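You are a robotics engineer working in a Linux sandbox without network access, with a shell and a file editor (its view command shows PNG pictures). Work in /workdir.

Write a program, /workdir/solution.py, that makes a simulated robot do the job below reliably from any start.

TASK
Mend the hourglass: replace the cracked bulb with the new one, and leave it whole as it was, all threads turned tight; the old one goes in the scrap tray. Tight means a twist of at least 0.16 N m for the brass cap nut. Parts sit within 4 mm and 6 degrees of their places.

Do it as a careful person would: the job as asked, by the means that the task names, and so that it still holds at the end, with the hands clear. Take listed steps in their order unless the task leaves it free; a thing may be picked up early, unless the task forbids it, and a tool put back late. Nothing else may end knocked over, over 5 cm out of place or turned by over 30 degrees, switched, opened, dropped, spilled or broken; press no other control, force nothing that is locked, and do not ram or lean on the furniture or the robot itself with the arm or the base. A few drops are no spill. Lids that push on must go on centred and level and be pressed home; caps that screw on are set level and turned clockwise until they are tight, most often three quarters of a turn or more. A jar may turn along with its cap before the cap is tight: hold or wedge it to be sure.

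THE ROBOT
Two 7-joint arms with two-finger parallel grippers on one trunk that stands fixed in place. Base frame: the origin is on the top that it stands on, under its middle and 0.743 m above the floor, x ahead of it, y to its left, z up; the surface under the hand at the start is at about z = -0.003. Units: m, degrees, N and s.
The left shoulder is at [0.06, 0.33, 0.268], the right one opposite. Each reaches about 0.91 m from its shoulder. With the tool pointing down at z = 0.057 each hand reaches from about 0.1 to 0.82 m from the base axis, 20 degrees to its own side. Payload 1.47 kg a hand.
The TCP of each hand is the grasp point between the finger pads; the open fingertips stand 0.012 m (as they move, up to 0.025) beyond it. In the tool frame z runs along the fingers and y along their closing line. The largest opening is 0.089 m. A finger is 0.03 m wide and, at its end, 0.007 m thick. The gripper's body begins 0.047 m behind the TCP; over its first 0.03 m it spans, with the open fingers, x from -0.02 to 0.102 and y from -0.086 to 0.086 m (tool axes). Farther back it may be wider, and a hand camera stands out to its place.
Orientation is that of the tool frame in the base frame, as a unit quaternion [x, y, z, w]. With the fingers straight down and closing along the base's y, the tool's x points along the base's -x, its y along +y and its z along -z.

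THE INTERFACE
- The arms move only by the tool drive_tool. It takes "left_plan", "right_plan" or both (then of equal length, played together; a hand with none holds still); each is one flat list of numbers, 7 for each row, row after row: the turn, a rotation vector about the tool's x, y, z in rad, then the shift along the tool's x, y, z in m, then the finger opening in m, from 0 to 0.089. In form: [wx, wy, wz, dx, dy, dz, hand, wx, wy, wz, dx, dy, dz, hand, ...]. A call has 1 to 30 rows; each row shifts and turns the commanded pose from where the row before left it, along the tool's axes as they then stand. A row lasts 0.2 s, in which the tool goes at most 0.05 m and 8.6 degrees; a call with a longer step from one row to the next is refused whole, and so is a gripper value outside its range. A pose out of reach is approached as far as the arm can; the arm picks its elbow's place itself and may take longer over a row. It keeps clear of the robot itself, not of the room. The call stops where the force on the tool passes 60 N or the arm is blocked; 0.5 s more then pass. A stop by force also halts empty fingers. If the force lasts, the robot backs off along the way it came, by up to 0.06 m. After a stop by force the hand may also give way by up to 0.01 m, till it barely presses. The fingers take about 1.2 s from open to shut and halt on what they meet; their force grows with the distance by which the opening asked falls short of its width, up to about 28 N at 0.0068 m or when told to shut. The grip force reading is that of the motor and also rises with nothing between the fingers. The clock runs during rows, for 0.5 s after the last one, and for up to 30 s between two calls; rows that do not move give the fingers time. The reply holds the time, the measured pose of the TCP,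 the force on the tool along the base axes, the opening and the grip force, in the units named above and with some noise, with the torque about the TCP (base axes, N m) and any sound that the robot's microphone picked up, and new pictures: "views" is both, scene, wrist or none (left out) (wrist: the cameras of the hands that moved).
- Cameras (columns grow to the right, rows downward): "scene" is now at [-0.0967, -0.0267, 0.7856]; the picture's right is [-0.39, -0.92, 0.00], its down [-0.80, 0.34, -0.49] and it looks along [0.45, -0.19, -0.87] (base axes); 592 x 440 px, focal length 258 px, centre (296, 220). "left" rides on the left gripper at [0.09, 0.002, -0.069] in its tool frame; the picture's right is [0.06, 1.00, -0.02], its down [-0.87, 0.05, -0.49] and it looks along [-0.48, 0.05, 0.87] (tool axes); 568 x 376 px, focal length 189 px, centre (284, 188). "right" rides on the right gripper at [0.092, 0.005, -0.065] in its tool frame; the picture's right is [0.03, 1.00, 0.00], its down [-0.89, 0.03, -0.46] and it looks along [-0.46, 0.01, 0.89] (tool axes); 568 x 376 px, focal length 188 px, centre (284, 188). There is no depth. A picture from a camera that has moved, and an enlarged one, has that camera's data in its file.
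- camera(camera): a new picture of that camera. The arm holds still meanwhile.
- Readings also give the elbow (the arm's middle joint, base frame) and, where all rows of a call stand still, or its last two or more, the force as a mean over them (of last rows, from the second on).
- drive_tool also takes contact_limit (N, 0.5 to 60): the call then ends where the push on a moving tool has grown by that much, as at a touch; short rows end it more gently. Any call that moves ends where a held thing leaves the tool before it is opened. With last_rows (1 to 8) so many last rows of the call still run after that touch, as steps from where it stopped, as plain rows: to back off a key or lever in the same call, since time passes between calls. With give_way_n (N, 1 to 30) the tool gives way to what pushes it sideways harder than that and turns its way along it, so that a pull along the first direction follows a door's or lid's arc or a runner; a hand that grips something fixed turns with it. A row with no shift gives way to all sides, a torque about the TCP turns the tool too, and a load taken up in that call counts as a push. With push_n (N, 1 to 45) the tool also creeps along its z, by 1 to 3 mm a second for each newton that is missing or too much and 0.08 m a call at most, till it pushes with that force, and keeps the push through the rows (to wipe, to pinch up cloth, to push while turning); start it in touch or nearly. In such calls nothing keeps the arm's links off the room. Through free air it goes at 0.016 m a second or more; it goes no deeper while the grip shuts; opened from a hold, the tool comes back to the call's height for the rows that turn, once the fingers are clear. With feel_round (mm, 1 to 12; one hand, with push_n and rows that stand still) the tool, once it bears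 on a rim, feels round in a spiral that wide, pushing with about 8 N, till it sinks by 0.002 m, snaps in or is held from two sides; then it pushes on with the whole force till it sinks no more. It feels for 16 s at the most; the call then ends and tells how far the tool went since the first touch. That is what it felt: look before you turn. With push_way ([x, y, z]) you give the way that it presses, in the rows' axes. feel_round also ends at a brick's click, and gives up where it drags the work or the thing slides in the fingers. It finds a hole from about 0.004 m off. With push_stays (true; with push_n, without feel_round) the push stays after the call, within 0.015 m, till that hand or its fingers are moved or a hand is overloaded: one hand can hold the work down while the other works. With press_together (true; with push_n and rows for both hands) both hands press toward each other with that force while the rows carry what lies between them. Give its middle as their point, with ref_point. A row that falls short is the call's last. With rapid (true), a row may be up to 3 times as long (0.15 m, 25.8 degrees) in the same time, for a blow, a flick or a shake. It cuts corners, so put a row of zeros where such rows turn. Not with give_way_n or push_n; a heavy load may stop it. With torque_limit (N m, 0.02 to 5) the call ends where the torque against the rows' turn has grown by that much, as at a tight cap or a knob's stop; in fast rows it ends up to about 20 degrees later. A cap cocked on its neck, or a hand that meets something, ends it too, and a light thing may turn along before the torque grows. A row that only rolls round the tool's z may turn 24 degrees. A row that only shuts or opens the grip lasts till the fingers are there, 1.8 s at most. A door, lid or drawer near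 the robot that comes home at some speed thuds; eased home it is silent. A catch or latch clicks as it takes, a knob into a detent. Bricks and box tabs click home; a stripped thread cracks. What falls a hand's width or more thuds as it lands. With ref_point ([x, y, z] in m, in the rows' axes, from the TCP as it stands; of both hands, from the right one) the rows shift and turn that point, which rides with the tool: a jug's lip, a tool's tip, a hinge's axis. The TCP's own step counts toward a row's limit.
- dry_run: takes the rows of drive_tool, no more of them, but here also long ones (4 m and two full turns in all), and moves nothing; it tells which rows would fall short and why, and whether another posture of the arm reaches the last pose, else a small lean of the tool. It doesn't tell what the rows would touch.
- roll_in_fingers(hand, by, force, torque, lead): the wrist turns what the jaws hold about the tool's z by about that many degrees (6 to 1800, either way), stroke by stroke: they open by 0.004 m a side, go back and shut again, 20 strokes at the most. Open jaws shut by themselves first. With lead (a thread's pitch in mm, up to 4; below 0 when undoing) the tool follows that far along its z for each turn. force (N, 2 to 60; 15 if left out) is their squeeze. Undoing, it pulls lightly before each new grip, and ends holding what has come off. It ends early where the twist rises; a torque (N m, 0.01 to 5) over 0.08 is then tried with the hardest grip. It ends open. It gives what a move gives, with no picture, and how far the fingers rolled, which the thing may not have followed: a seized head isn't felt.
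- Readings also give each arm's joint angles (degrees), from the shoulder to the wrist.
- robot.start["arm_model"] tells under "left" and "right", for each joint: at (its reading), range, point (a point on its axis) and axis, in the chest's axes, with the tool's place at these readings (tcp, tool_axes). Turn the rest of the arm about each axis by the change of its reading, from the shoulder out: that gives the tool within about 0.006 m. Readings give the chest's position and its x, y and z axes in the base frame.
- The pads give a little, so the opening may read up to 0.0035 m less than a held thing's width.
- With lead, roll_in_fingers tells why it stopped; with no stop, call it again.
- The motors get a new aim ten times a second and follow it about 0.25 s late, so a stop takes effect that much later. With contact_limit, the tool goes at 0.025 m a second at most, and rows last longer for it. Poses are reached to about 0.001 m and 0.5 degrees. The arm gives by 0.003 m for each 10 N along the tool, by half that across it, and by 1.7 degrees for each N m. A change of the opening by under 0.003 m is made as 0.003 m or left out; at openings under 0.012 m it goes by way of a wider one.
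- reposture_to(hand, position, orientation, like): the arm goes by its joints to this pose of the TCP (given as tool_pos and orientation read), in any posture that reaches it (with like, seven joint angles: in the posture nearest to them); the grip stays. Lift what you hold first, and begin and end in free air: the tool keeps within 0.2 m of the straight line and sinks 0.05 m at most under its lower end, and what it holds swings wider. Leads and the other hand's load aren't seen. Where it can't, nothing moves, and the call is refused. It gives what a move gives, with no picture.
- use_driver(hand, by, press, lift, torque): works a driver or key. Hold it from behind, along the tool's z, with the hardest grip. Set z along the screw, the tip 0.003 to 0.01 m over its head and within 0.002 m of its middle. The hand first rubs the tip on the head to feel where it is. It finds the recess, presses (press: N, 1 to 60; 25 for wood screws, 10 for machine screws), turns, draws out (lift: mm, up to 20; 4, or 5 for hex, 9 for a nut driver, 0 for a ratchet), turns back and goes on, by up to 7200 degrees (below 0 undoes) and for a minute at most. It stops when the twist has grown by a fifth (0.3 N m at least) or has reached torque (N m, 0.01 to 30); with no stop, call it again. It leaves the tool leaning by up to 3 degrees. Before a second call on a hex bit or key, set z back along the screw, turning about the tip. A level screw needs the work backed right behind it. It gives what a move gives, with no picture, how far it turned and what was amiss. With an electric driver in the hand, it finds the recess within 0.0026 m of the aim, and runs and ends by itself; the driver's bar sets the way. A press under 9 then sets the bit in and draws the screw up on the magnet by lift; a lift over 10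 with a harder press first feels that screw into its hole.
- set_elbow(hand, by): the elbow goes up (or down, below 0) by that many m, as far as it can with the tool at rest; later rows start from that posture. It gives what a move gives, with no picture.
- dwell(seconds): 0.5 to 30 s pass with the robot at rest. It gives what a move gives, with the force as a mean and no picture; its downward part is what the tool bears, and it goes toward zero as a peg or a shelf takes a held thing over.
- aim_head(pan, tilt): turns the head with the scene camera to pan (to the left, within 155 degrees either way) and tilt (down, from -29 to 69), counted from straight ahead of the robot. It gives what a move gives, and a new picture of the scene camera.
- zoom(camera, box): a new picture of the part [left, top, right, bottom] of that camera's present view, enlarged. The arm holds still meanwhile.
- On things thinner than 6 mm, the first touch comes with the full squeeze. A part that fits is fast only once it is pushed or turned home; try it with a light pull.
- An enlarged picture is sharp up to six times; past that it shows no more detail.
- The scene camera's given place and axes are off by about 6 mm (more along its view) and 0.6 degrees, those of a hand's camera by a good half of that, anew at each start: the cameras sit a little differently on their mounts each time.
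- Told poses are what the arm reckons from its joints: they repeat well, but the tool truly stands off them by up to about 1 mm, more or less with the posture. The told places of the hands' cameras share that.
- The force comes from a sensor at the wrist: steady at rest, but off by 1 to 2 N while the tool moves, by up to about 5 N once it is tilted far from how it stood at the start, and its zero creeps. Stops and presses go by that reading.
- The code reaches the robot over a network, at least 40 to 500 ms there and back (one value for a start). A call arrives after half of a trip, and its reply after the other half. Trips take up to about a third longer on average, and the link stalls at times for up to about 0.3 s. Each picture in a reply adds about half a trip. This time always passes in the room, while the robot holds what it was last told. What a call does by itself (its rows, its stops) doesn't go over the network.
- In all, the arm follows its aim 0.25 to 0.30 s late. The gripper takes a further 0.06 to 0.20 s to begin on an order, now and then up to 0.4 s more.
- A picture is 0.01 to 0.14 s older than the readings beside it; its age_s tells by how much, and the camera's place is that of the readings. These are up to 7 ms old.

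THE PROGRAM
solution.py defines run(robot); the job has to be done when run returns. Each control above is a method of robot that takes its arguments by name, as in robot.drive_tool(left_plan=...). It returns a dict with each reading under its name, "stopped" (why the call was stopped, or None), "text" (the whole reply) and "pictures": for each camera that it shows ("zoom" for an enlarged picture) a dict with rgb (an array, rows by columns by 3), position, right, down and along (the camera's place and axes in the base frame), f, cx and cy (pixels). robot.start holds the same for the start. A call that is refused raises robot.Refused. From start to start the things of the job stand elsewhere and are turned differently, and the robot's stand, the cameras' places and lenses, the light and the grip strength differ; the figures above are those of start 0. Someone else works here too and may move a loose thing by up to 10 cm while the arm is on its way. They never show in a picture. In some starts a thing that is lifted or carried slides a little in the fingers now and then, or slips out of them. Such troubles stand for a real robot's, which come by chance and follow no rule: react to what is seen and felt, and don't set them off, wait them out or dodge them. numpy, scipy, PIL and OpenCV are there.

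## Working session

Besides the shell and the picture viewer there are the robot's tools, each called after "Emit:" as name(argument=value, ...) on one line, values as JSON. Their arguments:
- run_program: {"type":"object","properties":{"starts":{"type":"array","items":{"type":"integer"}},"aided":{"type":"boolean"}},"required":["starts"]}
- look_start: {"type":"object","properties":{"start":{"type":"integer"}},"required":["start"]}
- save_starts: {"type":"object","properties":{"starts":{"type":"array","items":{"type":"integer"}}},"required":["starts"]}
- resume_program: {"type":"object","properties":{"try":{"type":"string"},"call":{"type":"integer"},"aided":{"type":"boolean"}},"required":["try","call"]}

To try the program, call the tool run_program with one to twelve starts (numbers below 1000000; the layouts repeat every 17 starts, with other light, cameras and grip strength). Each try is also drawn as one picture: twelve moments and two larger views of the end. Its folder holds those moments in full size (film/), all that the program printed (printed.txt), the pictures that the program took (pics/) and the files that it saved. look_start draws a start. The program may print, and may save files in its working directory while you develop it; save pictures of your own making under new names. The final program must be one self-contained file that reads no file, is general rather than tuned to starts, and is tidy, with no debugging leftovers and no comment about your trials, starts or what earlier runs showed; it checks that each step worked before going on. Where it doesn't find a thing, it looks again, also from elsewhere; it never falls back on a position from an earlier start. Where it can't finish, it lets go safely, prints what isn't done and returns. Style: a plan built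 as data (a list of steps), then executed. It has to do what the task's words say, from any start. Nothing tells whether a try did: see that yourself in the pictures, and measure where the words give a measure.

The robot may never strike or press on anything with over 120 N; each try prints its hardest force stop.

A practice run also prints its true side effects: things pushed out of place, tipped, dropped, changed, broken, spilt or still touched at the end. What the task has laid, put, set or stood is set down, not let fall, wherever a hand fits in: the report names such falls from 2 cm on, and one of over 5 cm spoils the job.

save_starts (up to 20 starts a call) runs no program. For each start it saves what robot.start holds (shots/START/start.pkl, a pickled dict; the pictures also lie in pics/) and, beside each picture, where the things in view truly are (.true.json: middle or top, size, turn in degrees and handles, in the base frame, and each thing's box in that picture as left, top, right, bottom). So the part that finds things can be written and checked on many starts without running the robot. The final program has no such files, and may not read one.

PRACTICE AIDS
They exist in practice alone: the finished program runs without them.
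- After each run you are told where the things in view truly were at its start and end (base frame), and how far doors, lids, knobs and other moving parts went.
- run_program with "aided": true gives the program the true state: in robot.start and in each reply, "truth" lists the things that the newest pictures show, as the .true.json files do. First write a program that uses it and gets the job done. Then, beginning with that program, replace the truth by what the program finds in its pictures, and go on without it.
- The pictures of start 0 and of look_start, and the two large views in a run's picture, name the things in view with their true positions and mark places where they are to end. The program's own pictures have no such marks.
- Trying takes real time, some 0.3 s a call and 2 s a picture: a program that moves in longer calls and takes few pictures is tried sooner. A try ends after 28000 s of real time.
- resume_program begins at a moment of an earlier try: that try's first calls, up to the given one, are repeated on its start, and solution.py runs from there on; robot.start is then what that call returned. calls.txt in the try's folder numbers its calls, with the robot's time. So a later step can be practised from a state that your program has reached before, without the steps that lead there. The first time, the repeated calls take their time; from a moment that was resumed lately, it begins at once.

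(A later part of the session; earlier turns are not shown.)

Emit:
run_program(starts=[51,52,53,54,56,57,58,59,60,64,65,66], aided=true)

```text
start 51: the program ran to its end; ended at 2262 s after 1151 calls; force stops 0; side effects: none; picture: runs/025_start51/film.png
truly, at the start (base frame, m): hourglass stand middle [0.311, -0.408, 0.088], turned -111.0 degrees; new bulb middle [0.336, -0.179, 0.066], turned 14.0 degrees; walnut top plate middle [0.311, -0.408, 0.176], turned -111.0 degrees; brass cap nut middle [0.361, -0.427, 0.18], turned -111.0 degrees; brass cap nut middle [0.303, -0.355, 0.18], turned -111.0 degrees; brass cap nut middle [0.27, -0.441, 0.18], turned -111.0 degrees; cracked bulb middle [0.311, -0.408, 0.087], turned -111.0 degrees; scrap top [0.243, 0.127, 0.001], turned -71.0 degrees; cork rest middle [0.252, -0.048, 0.005], turned -81.0 degrees; leaflet middle [0.573, -0.045, 0.124], turned -68.0 degrees
truly, at the end (base frame, m): hourglass stand middle [0.311, -0.415, 0.088], turned -111.0 degrees; new bulb middle [0.311, -0.416, 0.087], turned 48.0 degrees; walnut top plate middle [0.311, -0.415, 0.176], turned -111.0 degrees; brass cap nut middle [0.361, -0.434, 0.18], turned 35.0 degrees; brass cap nut middle [0.303, -0.363, 0.18], turned -38.0 degrees; brass cap nut middle [0.27, -0.449, 0.18], turned -81.0 degrees; cracked bulb middle [0.251, 0.146, 0.07], turned -81.0 degrees; scrap top [0.243, 0.127, 0.001], turned -71.0 degrees
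T130 the second cap nut slipped out of the fingers
T291 the new bulb slipped out of the fingers
T509 the first cap nut slipped out of the fingers
T873 the stand does not stay where it is put
T944 the stand does not stay where it is put
T1010 the stand does not stay where it is put
T1076 the stand does not stay where it is put
T1148 the stand does not stay where it is put
Could not put the hourglass back in its place, because the stand does not stay where it is put.
Not done: put the hourglass back in its place; take the hands away.

start 52: the program ran to its end; ended at 2465 s after 1148 calls; force stops 0; side effects: none; picture: runs/025_start52/film.png
truly, at the start (base frame, m): hourglass stand middle [0.237, -0.2, 0.078], turned -133.0 degrees; new bulb middle [0.377, -0.035, 0.058], turned -1.0 degrees; walnut top plate middle [0.237, -0.2, 0.158], turned -133.0 degrees; brass cap nut middle [0.272, -0.233, 0.162], turned -133.0 degrees; brass cap nut middle [0.248, -0.153, 0.162], turned -133.0 degrees; brass cap nut middle [0.191, -0.214, 0.162], turned -133.0 degrees; cracked bulb middle [0.237, -0.2, 0.077], turned -133.0 degrees; scrap top [0.288, 0.203, -0.001], turned -109.0 degrees; cork rest middle [0.309, -0.03, 0.003], turned -80.0 degrees; leaflet middle [0.566, -0.065, 0.12], turned -106.0 degrees; aloe plant middle [0.607, -0.551, 0.143], turned -94.0 degrees
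truly, at the end (base frame, m): hourglass stand middle [0.237, -0.201, 0.078], turned -134.0 degrees; new bulb middle [0.237, -0.201, 0.077], turned -167.0 degrees; walnut top plate middle [0.238, -0.201, 0.158], turned -134.0 degrees; brass cap nut middle [0.272, -0.234, 0.162], turned -68.0 degrees; brass cap nut middle [0.248, -0.154, 0.162], turned -21.0 degrees; brass cap nut middle [0.19, -0.214, 0.162], turned -90.0 degrees; cracked bulb middle [0.291, 0.197, 0.062], turned 104.0 degrees; scrap top [0.288, 0.203, -0.001], turned -109.0 degrees; aloe plant middle [0.607, -0.551, 0.143], turned -94.0 degrees; scrap tray middle [0.288, 0.203, 0.01], turned -109.0 degrees
T289 the cracked bulb slipped out of the fingers
T298 there is no clear way for the hand
T299 there is no clear way for the hand
T359 there is no clear way for the hand
T360 there is no clear way for the hand
T361 there is no clear way for the hand
T362 there is no clear way for the hand
T363 there is no clear way for the hand
T364 there is no clear way for the hand
T382 the hand does not get the cracked bulb over the scrap tray
T460 the new bulb slipped out of the fingers
T533 the new bulb slipped out of the fingers
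T724 the second cap nut slipped out of the fingers
T789 the hand does not get at the second cap nut
The hourglass is mended.

start 53: the program ran to its end; ended at 1438 s after 621 calls; force stops 0; side effects: hg old was dropped, not set down; picture: runs/025_start53/film.png
truly, at the start (base frame, m): hourglass stand middle [0.323, -0.112, 0.086], turned -99.0 degrees; new bulb middle [0.167, 0.083, 0.064], turned -36.0 degrees; walnut top plate middle [0.323, -0.112, 0.176], turned -99.0 degrees; brass cap nut middle [0.376, -0.121, 0.18], turned -99.0 degrees; brass cap nut middle [0.303, -0.062, 0.18], turned -99.0 degrees; brass cap nut middle [0.289, -0.155, 0.18], turned -99.0 degrees; cracked bulb middle [0.323, -0.112, 0.085], turned -99.0 degrees; scrap top [0.303, 0.28, -0.003], turned -91.0 degrees; leaflet middle [0.605, 0.085, 0.122], turned -106.0 degrees; cork rest middle [0.333, 0.101, 0.002], turned -52.0 degrees
truly, at the end (base frame, m): hourglass stand middle [0.324, -0.109, 0.086], turned -100.0 degrees; new bulb middle [0.167, 0.083, 0.064], turned -36.0 degrees; cork collar middle [0.41, 0.015, -0.001], turned 144.0 degrees; walnut top plate middle [0.47, 0.375, 0.01], turned -35.0 degrees; brass cap nut middle [0.245, 0.013, 0.002], turned 161.0 degrees; brass cap nut middle [0.185, -0.121, 0.002], turned -67.0 degrees; brass cap nut middle [0.426, 0.164, 0.002], turned -85.0 degrees; cracked bulb middle [0.338, -0.196, 0.035], turned 140.0 degrees; scrap top [0.303, 0.28, -0.003], turned -91.0 degrees; aloe plant middle [0.627, -0.45, 0.141], turned -93.0 degrees; scrap tray middle [0.303, 0.28, 0.009], turned -91.0 degrees
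T257 the cracked bulb slipped out of the fingers
T320 there is no clear way for the hand
T321 there is no clear way for the hand
T322 there is no clear way for the hand
T323 there is no clear way for the hand
T324 there is no clear way for the hand
T325 there is no clear way for the hand
T331 there is no clear way for the hand
T332 there is no clear way for the hand
T333 there is no clear way for the hand
T334 there is no clear way for the hand
T347 the cracked bulb is nowhere to be seen
T406 there is no clear way for the hand
T407 there is no clear way for the hand
T408 there is no clear way for the hand
T409 there is no clear way for the hand
T410 there is no clear way for the hand
T411 there is no clear way for the hand
T420 there is no clear way for the hand
T421 there is no clear way for the hand
T430 the cracked bulb is nowhere to be seen
T502 there is no clear way for the hand
T503 there is no clear way for the hand
T504 there is no clear way for the hand
T505 there is no clear way for the hand
T506 there is no clear way for the hand
T507 there is no clear way for the hand
T516 there is no clear way for the hand
T517 there is no clear way for the hand
T518 there is no clear way for the hand
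T519 there is no clear way for the hand
T528 the cracked bulb is nowhere to be seen
T600 there is no clear way for the hand
T601 there is no clear way for the hand
T602 there is no clear way for the hand
T603 there is no clear way for the hand
T604 there is no clear way for the hand
T605 there is no clear way for the hand
T610 there is no clear way for the hand
T611 there is no clear way for the hand
T620 the cracked bulb is nowhere to be seen
Could not put the cracked bulb in the scrap tray, because the cracked bulb is nowhere to be seen.
Not done: put the cracked bulb in the scrap tray; see that the cracked bulb stays in the tray; put in the new bulb; put on the cork collar; put on the top plate; screw on the first cap nut; screw on the second cap nut; screw on the third cap nut; hold the stand; tighten the first cap nut; tighten the second cap nut; tighten the third cap nut; let go of the stand; put the hourglass back in its place; take the hands away.

start 54: the program ran to its end; ended at 1651 s after 838 calls; force stops 0; side effects: none; picture: runs/025_start54/film.png
truly, at the start (base frame, m): hourglass stand middle [0.332, -0.125, 0.089], turned -64.0 degrees; new bulb middle [0.234, 0.064, 0.066], turned -127.0 degrees; walnut top plate middle [0.332, -0.125, 0.182], turned -64.0 degrees; brass cap nut middle [0.383, -0.1, 0.187], turned -64.0 degrees; brass cap nut middle [0.286, -0.093, 0.187], turned -64.0 degrees; brass cap nut middle [0.328, -0.181, 0.187], turned -64.0 degrees; cracked bulb middle [0.332, -0.125, 0.088], turned -64.0 degrees; scrap top [0.269, 0.446, -0.003], turned -91.0 degrees; leaflet middle [0.578, 0.214, 0.117], turned -94.0 degrees; aloe plant middle [0.628, -0.289, 0.141], turned -91.0 degrees; cork rest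 middle [0.253, 0.259, 0.002], turned -71.0 degrees
truly, at the end (base frame, m): hourglass stand middle [0.332, -0.126, 0.089], turned -64.0 degrees; new bulb middle [0.332, -0.126, 0.088], turned 9.0 degrees; walnut top plate middle [0.332, -0.126, 0.182], turned -64.0 degrees; brass cap nut middle [0.286, -0.094, 0.187], turned -60.0 degrees; brass cap nut middle [0.383, -0.101, 0.187], turned 129.0 degrees; brass cap nut middle [0.328, -0.182, 0.187], turned 10.0 degrees; cracked bulb middle [0.275, 0.446, 0.071], turned -1.0 degrees; scrap top [0.269, 0.446, -0.003], turned -91.0 degrees; aloe plant middle [0.628, -0.289, 0.141], turned -91.0 degrees; leaflet middle [0.578, 0.214, 0.117], turned -94.0 degrees; cork rest middle [0.253, 0.259, 0.002], turned -71.0 degrees; scrap tray middle [0.269, 0.446, 0.01], turned -91.0 degrees
T103 the second cap nut slipped out of the fingers
T317 the new bulb slipped out of the fingers
T515 the first cap nut slipped out of the fingers
The hourglass is mended.

start 56: the program ran to its end; ended at 1794 s after 1042 calls; force stops 0; side effects: none; picture: runs/025_start56/film.png
truly, at the start (base frame, m): hourglass stand middle [0.227, -0.201, 0.083], turned -92.0 degrees; new bulb middle [0.264, -0.041, 0.062], turned -114.0 degrees; walnut top plate middle [0.227, -0.201, 0.17], turned -92.0 degrees; brass cap nut middle [0.279, -0.202, 0.174], turned -92.0 degrees; brass cap nut middle [0.202, -0.155, 0.174], turned -92.0 degrees; brass cap nut middle [0.199, -0.245, 0.174], turned -92.0 degrees; cracked bulb middle [0.227, -0.201, 0.082], turned -92.0 degrees; scrap top [0.314, 0.29, -0.003], turned -109.0 degrees; leaflet middle [0.6, 0.013, 0.125], turned -93.0 degrees; cork rest middle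 [0.319, 0.092, 0.001], turned -102.0 degrees; aloe plant middle [0.598, -0.476, 0.141], turned -97.0 degrees
truly, at the end (base frame, m): hourglass stand middle [0.228, -0.2, 0.083], turned -92.0 degrees; new bulb middle [0.227, -0.201, 0.082], turned 116.0 degrees; walnut top plate middle [0.228, -0.199, 0.17], turned -92.0 degrees; brass cap nut middle [0.28, -0.202, 0.174], turned -139.0 degrees; brass cap nut middle [0.203, -0.154, 0.174], turned 7.0 degrees; brass cap nut middle [0.2, -0.245, 0.174], turned 84.0 degrees; cracked bulb middle [0.31, 0.29, 0.065], turned -40.0 degrees; scrap top [0.314, 0.29, -0.003], turned -109.0 degrees; aloe plant middle [0.598, -0.476, 0.141], turned -97.0 degrees; scrap tray middle [0.314, 0.29, 0.009], turned -109.0 degrees
T157 the second cap nut slipped out of the fingers
T201 the second cap nut slipped out of the fingers
T486 the cork collar slipped out of the fingers
T545 the cork collar is no longer where it was seen
T739 the second cap nut slipped out of the fingers
The hourglass is mended.

start 57: the program ran to its end; ended at 1666 s after 969 calls; force stops 0; side effects: none; picture: runs/025_start57/film.png
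truly, at the start (base frame, m): hourglass stand middle [0.162, 0.108, 0.081], turned -69.0 degrees; new bulb middle [0.328, 0.286, 0.06], turned 122.0 degrees; walnut top plate middle [0.162, 0.108, 0.169], turned -69.0 degrees; brass cap nut middle [0.211, 0.127, 0.173], turned -69.0 degrees; brass cap nut middle [0.12, 0.141, 0.173], turned -69.0 degrees; brass cap nut middle [0.154, 0.056, 0.173], turned -69.0 degrees; cracked bulb middle [0.162, 0.108, 0.08], turned -69.0 degrees; scrap top [0.28, 0.475, -0.005], turned -90.0 degrees; scrap tray middle [0.28, 0.475, 0.007], turned -90.0 degrees; leaflet middle [0.482, 0.275, 0.119], turned -93.0 degrees
truly, at the end (base frame, m): hourglass stand middle [0.162, 0.107, 0.081], turned -69.0 degrees; new bulb middle [0.163, 0.106, 0.08], turned 124.0 degrees; walnut top plate middle [0.162, 0.107, 0.169], turned -69.0 degrees; brass cap nut middle [0.211, 0.126, 0.173], turned 133.0 degrees; brass cap nut middle [0.121, 0.14, 0.173], turned -6.0 degrees; brass cap nut middle [0.154, 0.055, 0.173], turned 16.0 degrees; cracked bulb middle [0.275, 0.47, 0.064], turned 2.0 degrees; scrap top [0.28, 0.475, -0.005], turned -90.0 degrees; leaflet middle [0.482, 0.275, 0.119], turned -93.0 degrees; cork rest middle [0.313, 0.204, -0.001], turned -88.0 degrees; aloe plant middle [0.597, -0.257, 0.139], turned -95.0 degrees
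T152 the second cap nut slipped out of the fingers
T352 the cork collar slipped out of the fingers
T501 the first cap nut slipped out of the fingers
The hourglass is mended.

start 58: the program ran to its end; ended at 2230 s after 988 calls; force stops 0; side effects: none; picture: runs/025_start58/film.png
truly, at the start (base frame, m): hourglass stand middle [0.288, 0.044, 0.083], turned -69.0 degrees; new bulb middle [0.359, 0.287, 0.062], turned 169.0 degrees; walnut top plate middle [0.288, 0.044, 0.172], turned -69.0 degrees; brass cap nut middle [0.338, 0.063, 0.177], turned -69.0 degrees; brass cap nut middle [0.247, 0.078, 0.177], turned -69.0 degrees; brass cap nut middle [0.28, -0.008, 0.177], turned -69.0 degrees; cracked bulb middle [0.288, 0.044, 0.083], turned -69.0 degrees; scrap top [0.238, 0.472, -0.003], turned -85.0 degrees; leaflet middle [0.535, 0.27, 0.121], turned -86.0 degrees; cork rest middle [0.247, 0.248, 0.001], turned 89.0 degrees
truly, at the end (base frame, m): hourglass stand middle [0.287, 0.044, 0.083], turned -69.0 degrees; new bulb middle [0.288, 0.043, 0.083], turned -91.0 degrees; walnut top plate middle [0.287, 0.044, 0.172], turned -68.0 degrees; brass cap nut middle [0.337, 0.063, 0.177], turned 61.0 degrees; brass cap nut middle [0.245, 0.077, 0.177], turned 48.0 degrees; brass cap nut middle [0.279, -0.009, 0.177], turned -143.0 degrees; cracked bulb middle [0.237, 0.471, 0.066], turned 8.0 degrees; scrap top [0.236, 0.476, -0.003], turned -84.0 degrees; leaflet middle [0.535, 0.27, 0.121], turned -86.0 degrees; cork rest middle [0.247, 0.248, 0.001], turned 89.0 degrees; aloe plant middle [0.602, -0.262, 0.14], turned -91.0 degrees
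T130 the second cap nut slipped out of the fingers
T341 the new bulb slipped out of the fingers
T527 the top plate is no longer where it was seen
T657 the second cap nut slipped out of the fingers
The hourglass is mended.

start 59: the program ran to its end; ended at 1225 s after 592 calls; force stops 0; side effects: hg glass is still touched; picture: runs/025_start59/film.png
truly, at the start (base frame, m): hourglass stand middle [0.159, -0.041, 0.077], turned -125.0 degrees; new bulb middle [0.103, 0.127, 0.056], turned -158.0 degrees; walnut top plate middle [0.159, -0.041, 0.161], turned -125.0 degrees; brass cap nut middle [0.201, -0.07, 0.165], turned -125.0 degrees; brass cap nut middle [0.163, 0.009, 0.165], turned -125.0 degrees; brass cap nut middle [0.113, -0.063, 0.165], turned -125.0 degrees; cracked bulb middle [0.159, -0.041, 0.076], turned -125.0 degrees; scrap top [0.237, 0.463, -0.005], turned -82.0 degrees; leaflet middle [0.543, 0.359, 0.13], turned -90.0 degrees; aloe plant middle [0.569, -0.25, 0.138], turned -93.0 degrees; cork rest middle [0.235, 0.285, -0.002], turned -62.0 degrees
truly, at the end (base frame, m): hourglass stand middle [0.194, -0.05, 0.077], turned -122.0 degrees; new bulb middle [0.357, 0.33, 0.355], turned -65.0 degrees; cork collar middle [0.32, 0.179, -0.004], turned -131.0 degrees; walnut top plate middle [0.382, -0.046, 0.006], turned -86.0 degrees; brass cap nut middle [0.276, -0.196, -0.002], turned 105.0 degrees; brass cap nut middle [0.276, 0.118, -0.002], turned 132.0 degrees; brass cap nut middle [0.351, 0.059, -0.002], turned 145.0 degrees; cracked bulb middle [0.232, 0.465, 0.06], turned -60.0 degrees; scrap top [0.237, 0.463, -0.005], turned -82.0 degrees; leaflet middle [0.543, 0.359, 0.13], turned -90.0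 degrees; aloe plant middle [0.569, -0.25, 0.138], turned -93.0 degrees; cork rest middle [0.235, 0.285, -0.002], turned -62.0 degrees
T257 the cracked bulb slipped out of the fingers
T342 there is no clear way for the hand
T343 there is no clear way for the hand
T344 there is no clear way for the hand
T345 there is no clear way for the hand
T346 there is no clear way for the hand
T347 there is no clear way for the hand
T364 the hand does not get the cracked bulb over the scrap tray
T400 the hand does not get the cracked bulb over the scrap tray
T528 the new bulb does not go into its place
T536 the new bulb finds no level footing
T542 the new bulb finds no level footing
T549 the new bulb finds no level footing
T558 the new bulb finds no level footing
Could not put in the new bulb, because the new bulb finds no level footing.
T565 the new bulb finds no level footing
T571 the new bulb finds no level footing
T579 the new bulb finds no level footing
T585 the new bulb finds no level footing
T591 the new bulb finds no level footing
Not done: put in the new bulb; put on the cork collar; put on the top plate; screw on the first cap nut; screw on the second cap nut; screw on the third cap nut; hold the stand; tighten the first cap nut; tighten the second cap nut; tighten the third cap nut; let go of the stand; put the hourglass back in its place; take the hands away.

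start 60: the program ran to its end; ended at 2192 s after 1015 calls; force stops 0; side effects: none; picture: runs/025_start60/film.png
truly, at the start (base frame, m): hourglass stand middle [0.188, -0.239, 0.076], turned -87.0 degrees; new bulb middle [0.323, -0.168, 0.056], turned -95.0 degrees; walnut top plate middle [0.188, -0.239, 0.158], turned -87.0 degrees; brass cap nut middle [0.238, -0.236, 0.162], turned -87.0 degrees; brass cap nut middle [0.161, -0.197, 0.162], turned -87.0 degrees; brass cap nut middle [0.166, -0.283, 0.162], turned -87.0 degrees; cracked bulb middle [0.188, -0.239, 0.075], turned -87.0 degrees; scrap top [0.264, 0.217, -0.004], turned -99.0 degrees; cork rest middle [0.319, -0.025, -0.001], turned -134.0 degrees; leaflet middle [0.609, 0.073, 0.12], turned -108.0 degrees; aloe plant middle [0.649, -0.503, 0.139], turned -89.0 degrees; scrap tray middle [0.264, 0.217, 0.008], turned -99.0 degrees
truly, at the end (base frame, m): hourglass stand middle [0.187, -0.24, 0.076], turned -87.0 degrees; new bulb middle [0.187, -0.241, 0.075], turned -144.0 degrees; walnut top plate middle [0.187, -0.24, 0.158], turned -87.0 degrees; brass cap nut middle [0.236, -0.237, 0.162], turned -31.0 degrees; brass cap nut middle [0.164, -0.284, 0.162], turned 49.0 degrees; brass cap nut middle [0.16, -0.198, 0.162], turned 63.0 degrees; cracked bulb middle [0.262, 0.219, 0.06], turned -59.0 degrees; scrap top [0.263, 0.222, -0.004], turned -98.0 degrees; scrap tray middle [0.263, 0.222, 0.008], turned -98.0 degrees
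T250 the third cap nut slipped out of the fingers
T396 the new bulb slipped out of the fingers
T412 there is no clear way for the hand
T658 the second cap nut slipped out of the fingers
The hourglass is mended.

start 64: the program ran to its end; ended at 1728 s after 863 calls; force stops 0; side effects: none; picture: runs/025_start64/film.png
truly, at the start (base frame, m): hourglass stand middle [0.282, -0.145, 0.082], turned -146.0 degrees; new bulb middle [0.115, -0.048, 0.061], turned 4.0 degrees; walnut top plate middle [0.282, -0.145, 0.168], turned -146.0 degrees; brass cap nut middle [0.311, -0.188, 0.173], turned -146.0 degrees; brass cap nut middle [0.305, -0.098, 0.173], turned -146.0 degrees; brass cap nut middle [0.23, -0.149, 0.173], turned -146.0 degrees; cracked bulb middle [0.282, -0.145, 0.081], turned -146.0 degrees; scrap top [0.267, 0.211, -0.003], turned -108.0 degrees; leaflet middle [0.572, 0.002, 0.124], turned -82.0 degrees; cork rest middle [0.323, 0.012, 0.001], turned -117.0 degrees; scrap tray middle [0.267, 0.211, 0.008], turned -108.0 degrees; aloe plant middle [0.603, -0.53, 0.14], turned -93.0 degrees
truly, at the end (base frame, m): hourglass stand middle [0.283, -0.146, 0.082], turned -146.0 degrees; new bulb middle [0.282, -0.145, 0.081], turned -43.0 degrees; walnut top plate middle [0.282, -0.146, 0.168], turned -146.0 degrees; brass cap nut middle [0.312, -0.189, 0.173], turned 104.0 degrees; brass cap nut middle [0.305, -0.099, 0.173], turned -103.0 degrees; brass cap nut middle [0.231, -0.15, 0.173], turned -130.0 degrees; cracked bulb middle [0.261, 0.205, 0.064], turned -65.0 degrees; scrap top [0.267, 0.211, -0.003], turned -108.0 degrees; scrap tray middle [0.267, 0.211, 0.008], turned -108.0 degrees
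T101 the second cap nut slipped out of the fingers
T357 the new bulb slipped out of the fingers
T414 the top plate is no longer where it was seen
T598 the third cap nut slipped out of the fingers
The hourglass is mended.

start 65: the program ran to its end; ended at 828 s after 382 calls; force stops 0; side effects: hg old was dropped, not set down; picture: runs/025_start65/film.png
truly, at the start (base frame, m): hourglass stand middle [0.316, 0.166, 0.079], turned -58.0 degrees; new bulb middle [0.336, 0.278, 0.059], turned -79.0 degrees; walnut top plate middle [0.316, 0.166, 0.161], turned -58.0 degrees; brass cap nut middle [0.358, 0.192, 0.165], turned -58.0 degrees; brass cap nut middle [0.273, 0.189, 0.165], turned -58.0 degrees; brass cap nut middle [0.318, 0.117, 0.165], turned -58.0 degrees; cracked bulb middle [0.316, 0.166, 0.078], turned -58.0 degrees; scrap top [0.204, 0.521, -0.001], turned -100.0 degrees; leaflet middle [0.581, 0.314, 0.123], turned -78.0 degrees
truly, at the end (base frame, m): hourglass stand middle [0.314, 0.162, 0.079], turned -55.0 degrees; new bulb middle [0.336, 0.278, 0.059], turned -80.0 degrees; cork collar middle [0.427, -0.045, 0.0], turned -28.0 degrees; walnut top plate middle [0.32, -0.121, 0.01], turned -81.0 degrees; brass cap nut middle [0.411, 0.03, 0.003], turned 158.0 degrees; brass cap nut middle [0.352, -0.015, 0.003], turned -129.0 degrees; brass cap nut middle [0.246, -0.016, 0.003], turned 152.0 degrees; cracked bulb middle [0.278, 0.273, 0.018], turned -26.0 degrees; scrap top [0.204, 0.521, -0.001], turned -100.0 degrees; leaflet middle [0.581, 0.314, 0.123], turned -78.0 degrees
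T236 the cracked bulb slipped out of the fingers
T335 the hand does not get at the cracked bulb
T350 the hand does not get at the cracked bulb
T365 the hand does not get at the cracked bulb
T380 the hand does not get at the cracked bulb
Could not put the cracked bulb in the scrap tray, because the hand does not get at the cracked bulb.
Not done: put the cracked bulb in the scrap tray; see that the cracked bulb stays in the tray; put in the new bulb; put on the cork collar; put on the top plate; screw on the first cap nut; screw on the second cap nut; screw on the third cap nut; hold the stand; tighten the first cap nut; tighten the second cap nut; tighten the third cap nut; let go of the stand; put the hourglass back in its place; take the hands away.

start 66: the program ran to its end; ended at 2170 s after 1025 calls; force stops 0; side effects: none; picture: runs/025_start66/film.png
truly, at the start (base frame, m): hourglass stand middle [0.213, -0.026, 0.09], turned -77.0 degrees; new bulb middle [0.145, 0.095, 0.067], turned -67.0 degrees; walnut top plate middle [0.213, -0.026, 0.182], turned -77.0 degrees; brass cap nut middle [0.267, -0.014, 0.186], turned -77.0 degrees; brass cap nut middle [0.176, 0.015, 0.186], turned -77.0 degrees; brass cap nut middle [0.197, -0.079, 0.186], turned -77.0 degrees; cracked bulb middle [0.213, -0.026, 0.089], turned -77.0 degrees; scrap top [0.249, 0.442, -0.001], turned -88.0 degrees; leaflet middle [0.528, 0.279, 0.129], turned -95.0 degrees; cork rest middle [0.238, 0.256, 0.004], turned -75.0 degrees; aloe plant middle [0.637, -0.253, 0.143], turned -89.0 degrees
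truly, at the end (base frame, m): hourglass stand middle [0.213, -0.027, 0.09], turned -78.0 degrees; new bulb middle [0.214, -0.028, 0.089], turned -113.0 degrees; walnut top plate middle [0.213, -0.027, 0.182], turned -78.0 degrees; brass cap nut middle [0.267, -0.015, 0.186], turned 4.0 degrees; brass cap nut middle [0.176, 0.014, 0.186], turned -3.0 degrees; brass cap nut middle [0.197, -0.08, 0.186], turned 21.0 degrees; cracked bulb middle [0.255, 0.438, 0.072], turned 39.0 degrees; scrap top [0.249, 0.442, -0.001], turned -88.0 degrees; leaflet middle [0.523, 0.28, 0.129], turned -95.0 degrees; cork rest middle [0.238, 0.256, 0.004], turned -75.0 degrees; scrap tray middle [0.249, 0.442, 0.012], turned -88.0 degrees
T238 the cracked bulb slipped out of the fingers
T292 there is no clear way for the hand
T293 there is no clear way for the hand
T298 there is no clear way for the hand
T299 there is no clear way for the hand
T306 there is no clear way for the hand
T307 there is no clear way for the hand
T308 there is no clear way for the hand
T309 there is no clear way for the hand
T310 there is no clear way for the hand
T311 there is no clear way for the hand
T338 the hand does not get the cracked bulb over the scrap tray
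T412 the new bulb slipped out of the fingers
T786 the third cap nut slipped out of the fingers
The hourglass is mended.
```

```bash
cd /workdir && ls && ls runs | tail -30 && grep AUDIT runs/025_*/log.txt | cut -c1-260
```

```text
build.py
cal.pkl
cal.py
d1.py
d2.py
d3.py
d4.py
d5.py
d6.py
d7.py
d8.py
dev
e1.py
e2.py
e3.py
e4.py
ed.py
ev.py
fp.py
l2.sh
l3.sh
lay.py
lg.py
lib.py
lib_old.py
lv.sh
m1.sh
mock.py
mont.py
multi.py
pics
q1.py
runs
s1.py
s2.py
sh.sh
shots
solution.py
start0
sv.py
t1.py
t10.py
t2.py
t3.py
t4.py
t5.py
t6.py
t7.py
t8.py
t9.py
tq.py
ty.py
v
vis.py
022_start27
022_start4
022_start6
022_start7
022_start8
023_start0
023_start34
023_start35
023_start36
023_start37
023_start39
023_start40
023_start43
023_start45
023_start46
023_start49
023_start50
024_start50
025_start51
025_start52
025_start53
025_start54
025_start56
025_start57
025_start58
025_start59
025_start60
025_start64
025_start65
025_start66
runs/025_start51/log.txt: 757 1630.2 AUDIT z-0.02 20/1 18/1 16/1 14/-2 12/3 10/2 9/11 7/11 6/13 5/12 3/14
runs/025_start51/log.txt: 777 1656.0 AUDIT z-0.01 21/1 19/0 17/1 15/3 13/4 11/5 9/8 8/6 7/13 6/12 4/16
runs/025_start51/log.txt: 798 1682.6 AUDIT z-0.02 20/0 18/-1 16/2 14/4 13/6 12/9 10/11 9/11 8/14 6/13 6/18
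runs/025_start52/log.txt:1077 2337.2 AUDIT z-0.01 21/-1 19/0 17/-1 15/0 13/6 11/8 11/6 9/6 8/13 6/12 5/16
runs/025_start52/log.txt:1098 2368.6 AUDIT z-0.03 20/2 18/-4 16/5 14/1 12/11 10/2 8/16 7/14 5/17 4/17 3/20
runs/025_start52/log.txt:1118 2399.0 AUDIT z-0.02 20/-2 18/1 16/4 14/5 13/5 11/10 10/7 8/9 7/10 5/9 4/14
runs/025_start54/log.txt: 768 1534.3 AUDIT z0.01 20/0 19/0 16/-1 15/0 13/5 11/7 9/13 7/10 6/8 5/10 4/13
runs/025_start54/log.txt: 789 1562.6 AUDIT z0.00 20/-1 18/-1 16/3 14/7 12/-3 10/11 8/9 7/18 6/17 4/18 4/15
runs/025_start54/log.txt: 810 1591.9 AUDIT z-0.01 20/2 18/2 17/2 15/7 13/10 11/12 9/6 7/13 5/19 4/25 3/26
runs/025_start56/log.txt: 972 1681.4 AUDIT z-0.06 20/1 18/0 16/2 14/4 12/6 10/10 8/9 6/10 5/13 3/16 2/17
runs/025_start56/log.txt: 992 1707.0 AUDIT z-0.03 20/-3 18/-2 16/-3 14/-3 12/0 10/-2 9/8 7/3 6/11 5/12 4/17
runs/025_start56/log.txt:1014 1734.4 AUDIT z-0.03 20/0 18/0 16/0 14/2 12/5 11/7 9/4 7/8 5/15 0/0 0/7
runs/025_start57/log.txt: 891 1549.4 AUDIT z-0.05 21/2 19/1 17/7 15/11 13/13 11/12 10/12 9/18 7/15 6/20 5/23
runs/025_start57/log.txt: 913 1577.4 AUDIT z-0.05 20/2 18/2 16/-2 14/4 12/4 10/8 8/-4 6/-1 6/13 6/8 6/13
runs/025_start57/log.txt: 934 1604.7 AUDIT z-0.05 21/1 19/3 17/2 15/7 13/7 11/13 9/18 7/15 6/14 5/19 4/24
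runs/025_start58/log.txt: 919 2100.3 AUDIT z-0.01 20/6 18/4 16/10 22/4 20/1 18/4 16/0 14/9 12/6 10/9 8/27
runs/025_start58/log.txt: 942 2136.9 AUDIT z-0.02 21/7 19/3 17/7 15/11 13/16 11/17 9/21 8/23 6/32 5/24 4/21
runs/025_start58/log.txt: 962 2170.5 AUDIT z0.01 20/0 18/1 16/1 14/-8 12/1 10/7 9/11 7/13 5/23 3/11 1/30
runs/025_start60/log.txt: 940 2045.4 AUDIT z-0.02 20/1 18/3 16/4 14/7 12/-4 10/8 8/11 6/5 5/17 3/17 1/29
runs/025_start60/log.txt: 965 2085.1 AUDIT z0.01 20/0 18/-1 16/-1 14/-1 12/4 9/4 8/-3 6/-6 4/5 2/15 0/11
runs/025_start60/log.txt: 985 2117.4 AUDIT z0.02 20/-12 18/-7 16/-13 14/-1 12/8 10/15 8/12 7/9 6/24 5/13 4/27
runs/025_start64/log.txt: 795 1609.8 AUDIT z-0.02 20/1 18/3 17/1 15/3 13/9 11/11 10/9 8/14 7/16 5/15 4/19
runs/025_start64/log.txt: 815 1638.3 AUDIT z0.04 20/-2 18/-2 16/0 14/-2 12/3 10/-1 8/-1 7/9 6/2 5/10 3/8
runs/025_start64/log.txt: 836 1669.1 AUDIT z0.03 21/-1 19/-1 17/-1 14/1 13/2 11/3 9/4 8/4 6/9 5/10 4/12
runs/025_start66/log.txt: 951 2057.1 AUDIT z-0.03 20/2 18/1 16/3 12/9 10/4 8/17 6/17 5/11 5/17 5/22 5/20
runs/025_start66/log.txt: 974 2086.3 AUDIT z-0.02 20/0 18/0 16/3 14/-2 13/4 11/13 9/17 7/17 6/10 6/20 6/5
runs/025_start66/log.txt: 997 2116.3 AUDIT z-0.03 20/0 18/5 16/-5 14/8 12/7 10/10 8/14 7/18 5/26 4/28 3/22
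```

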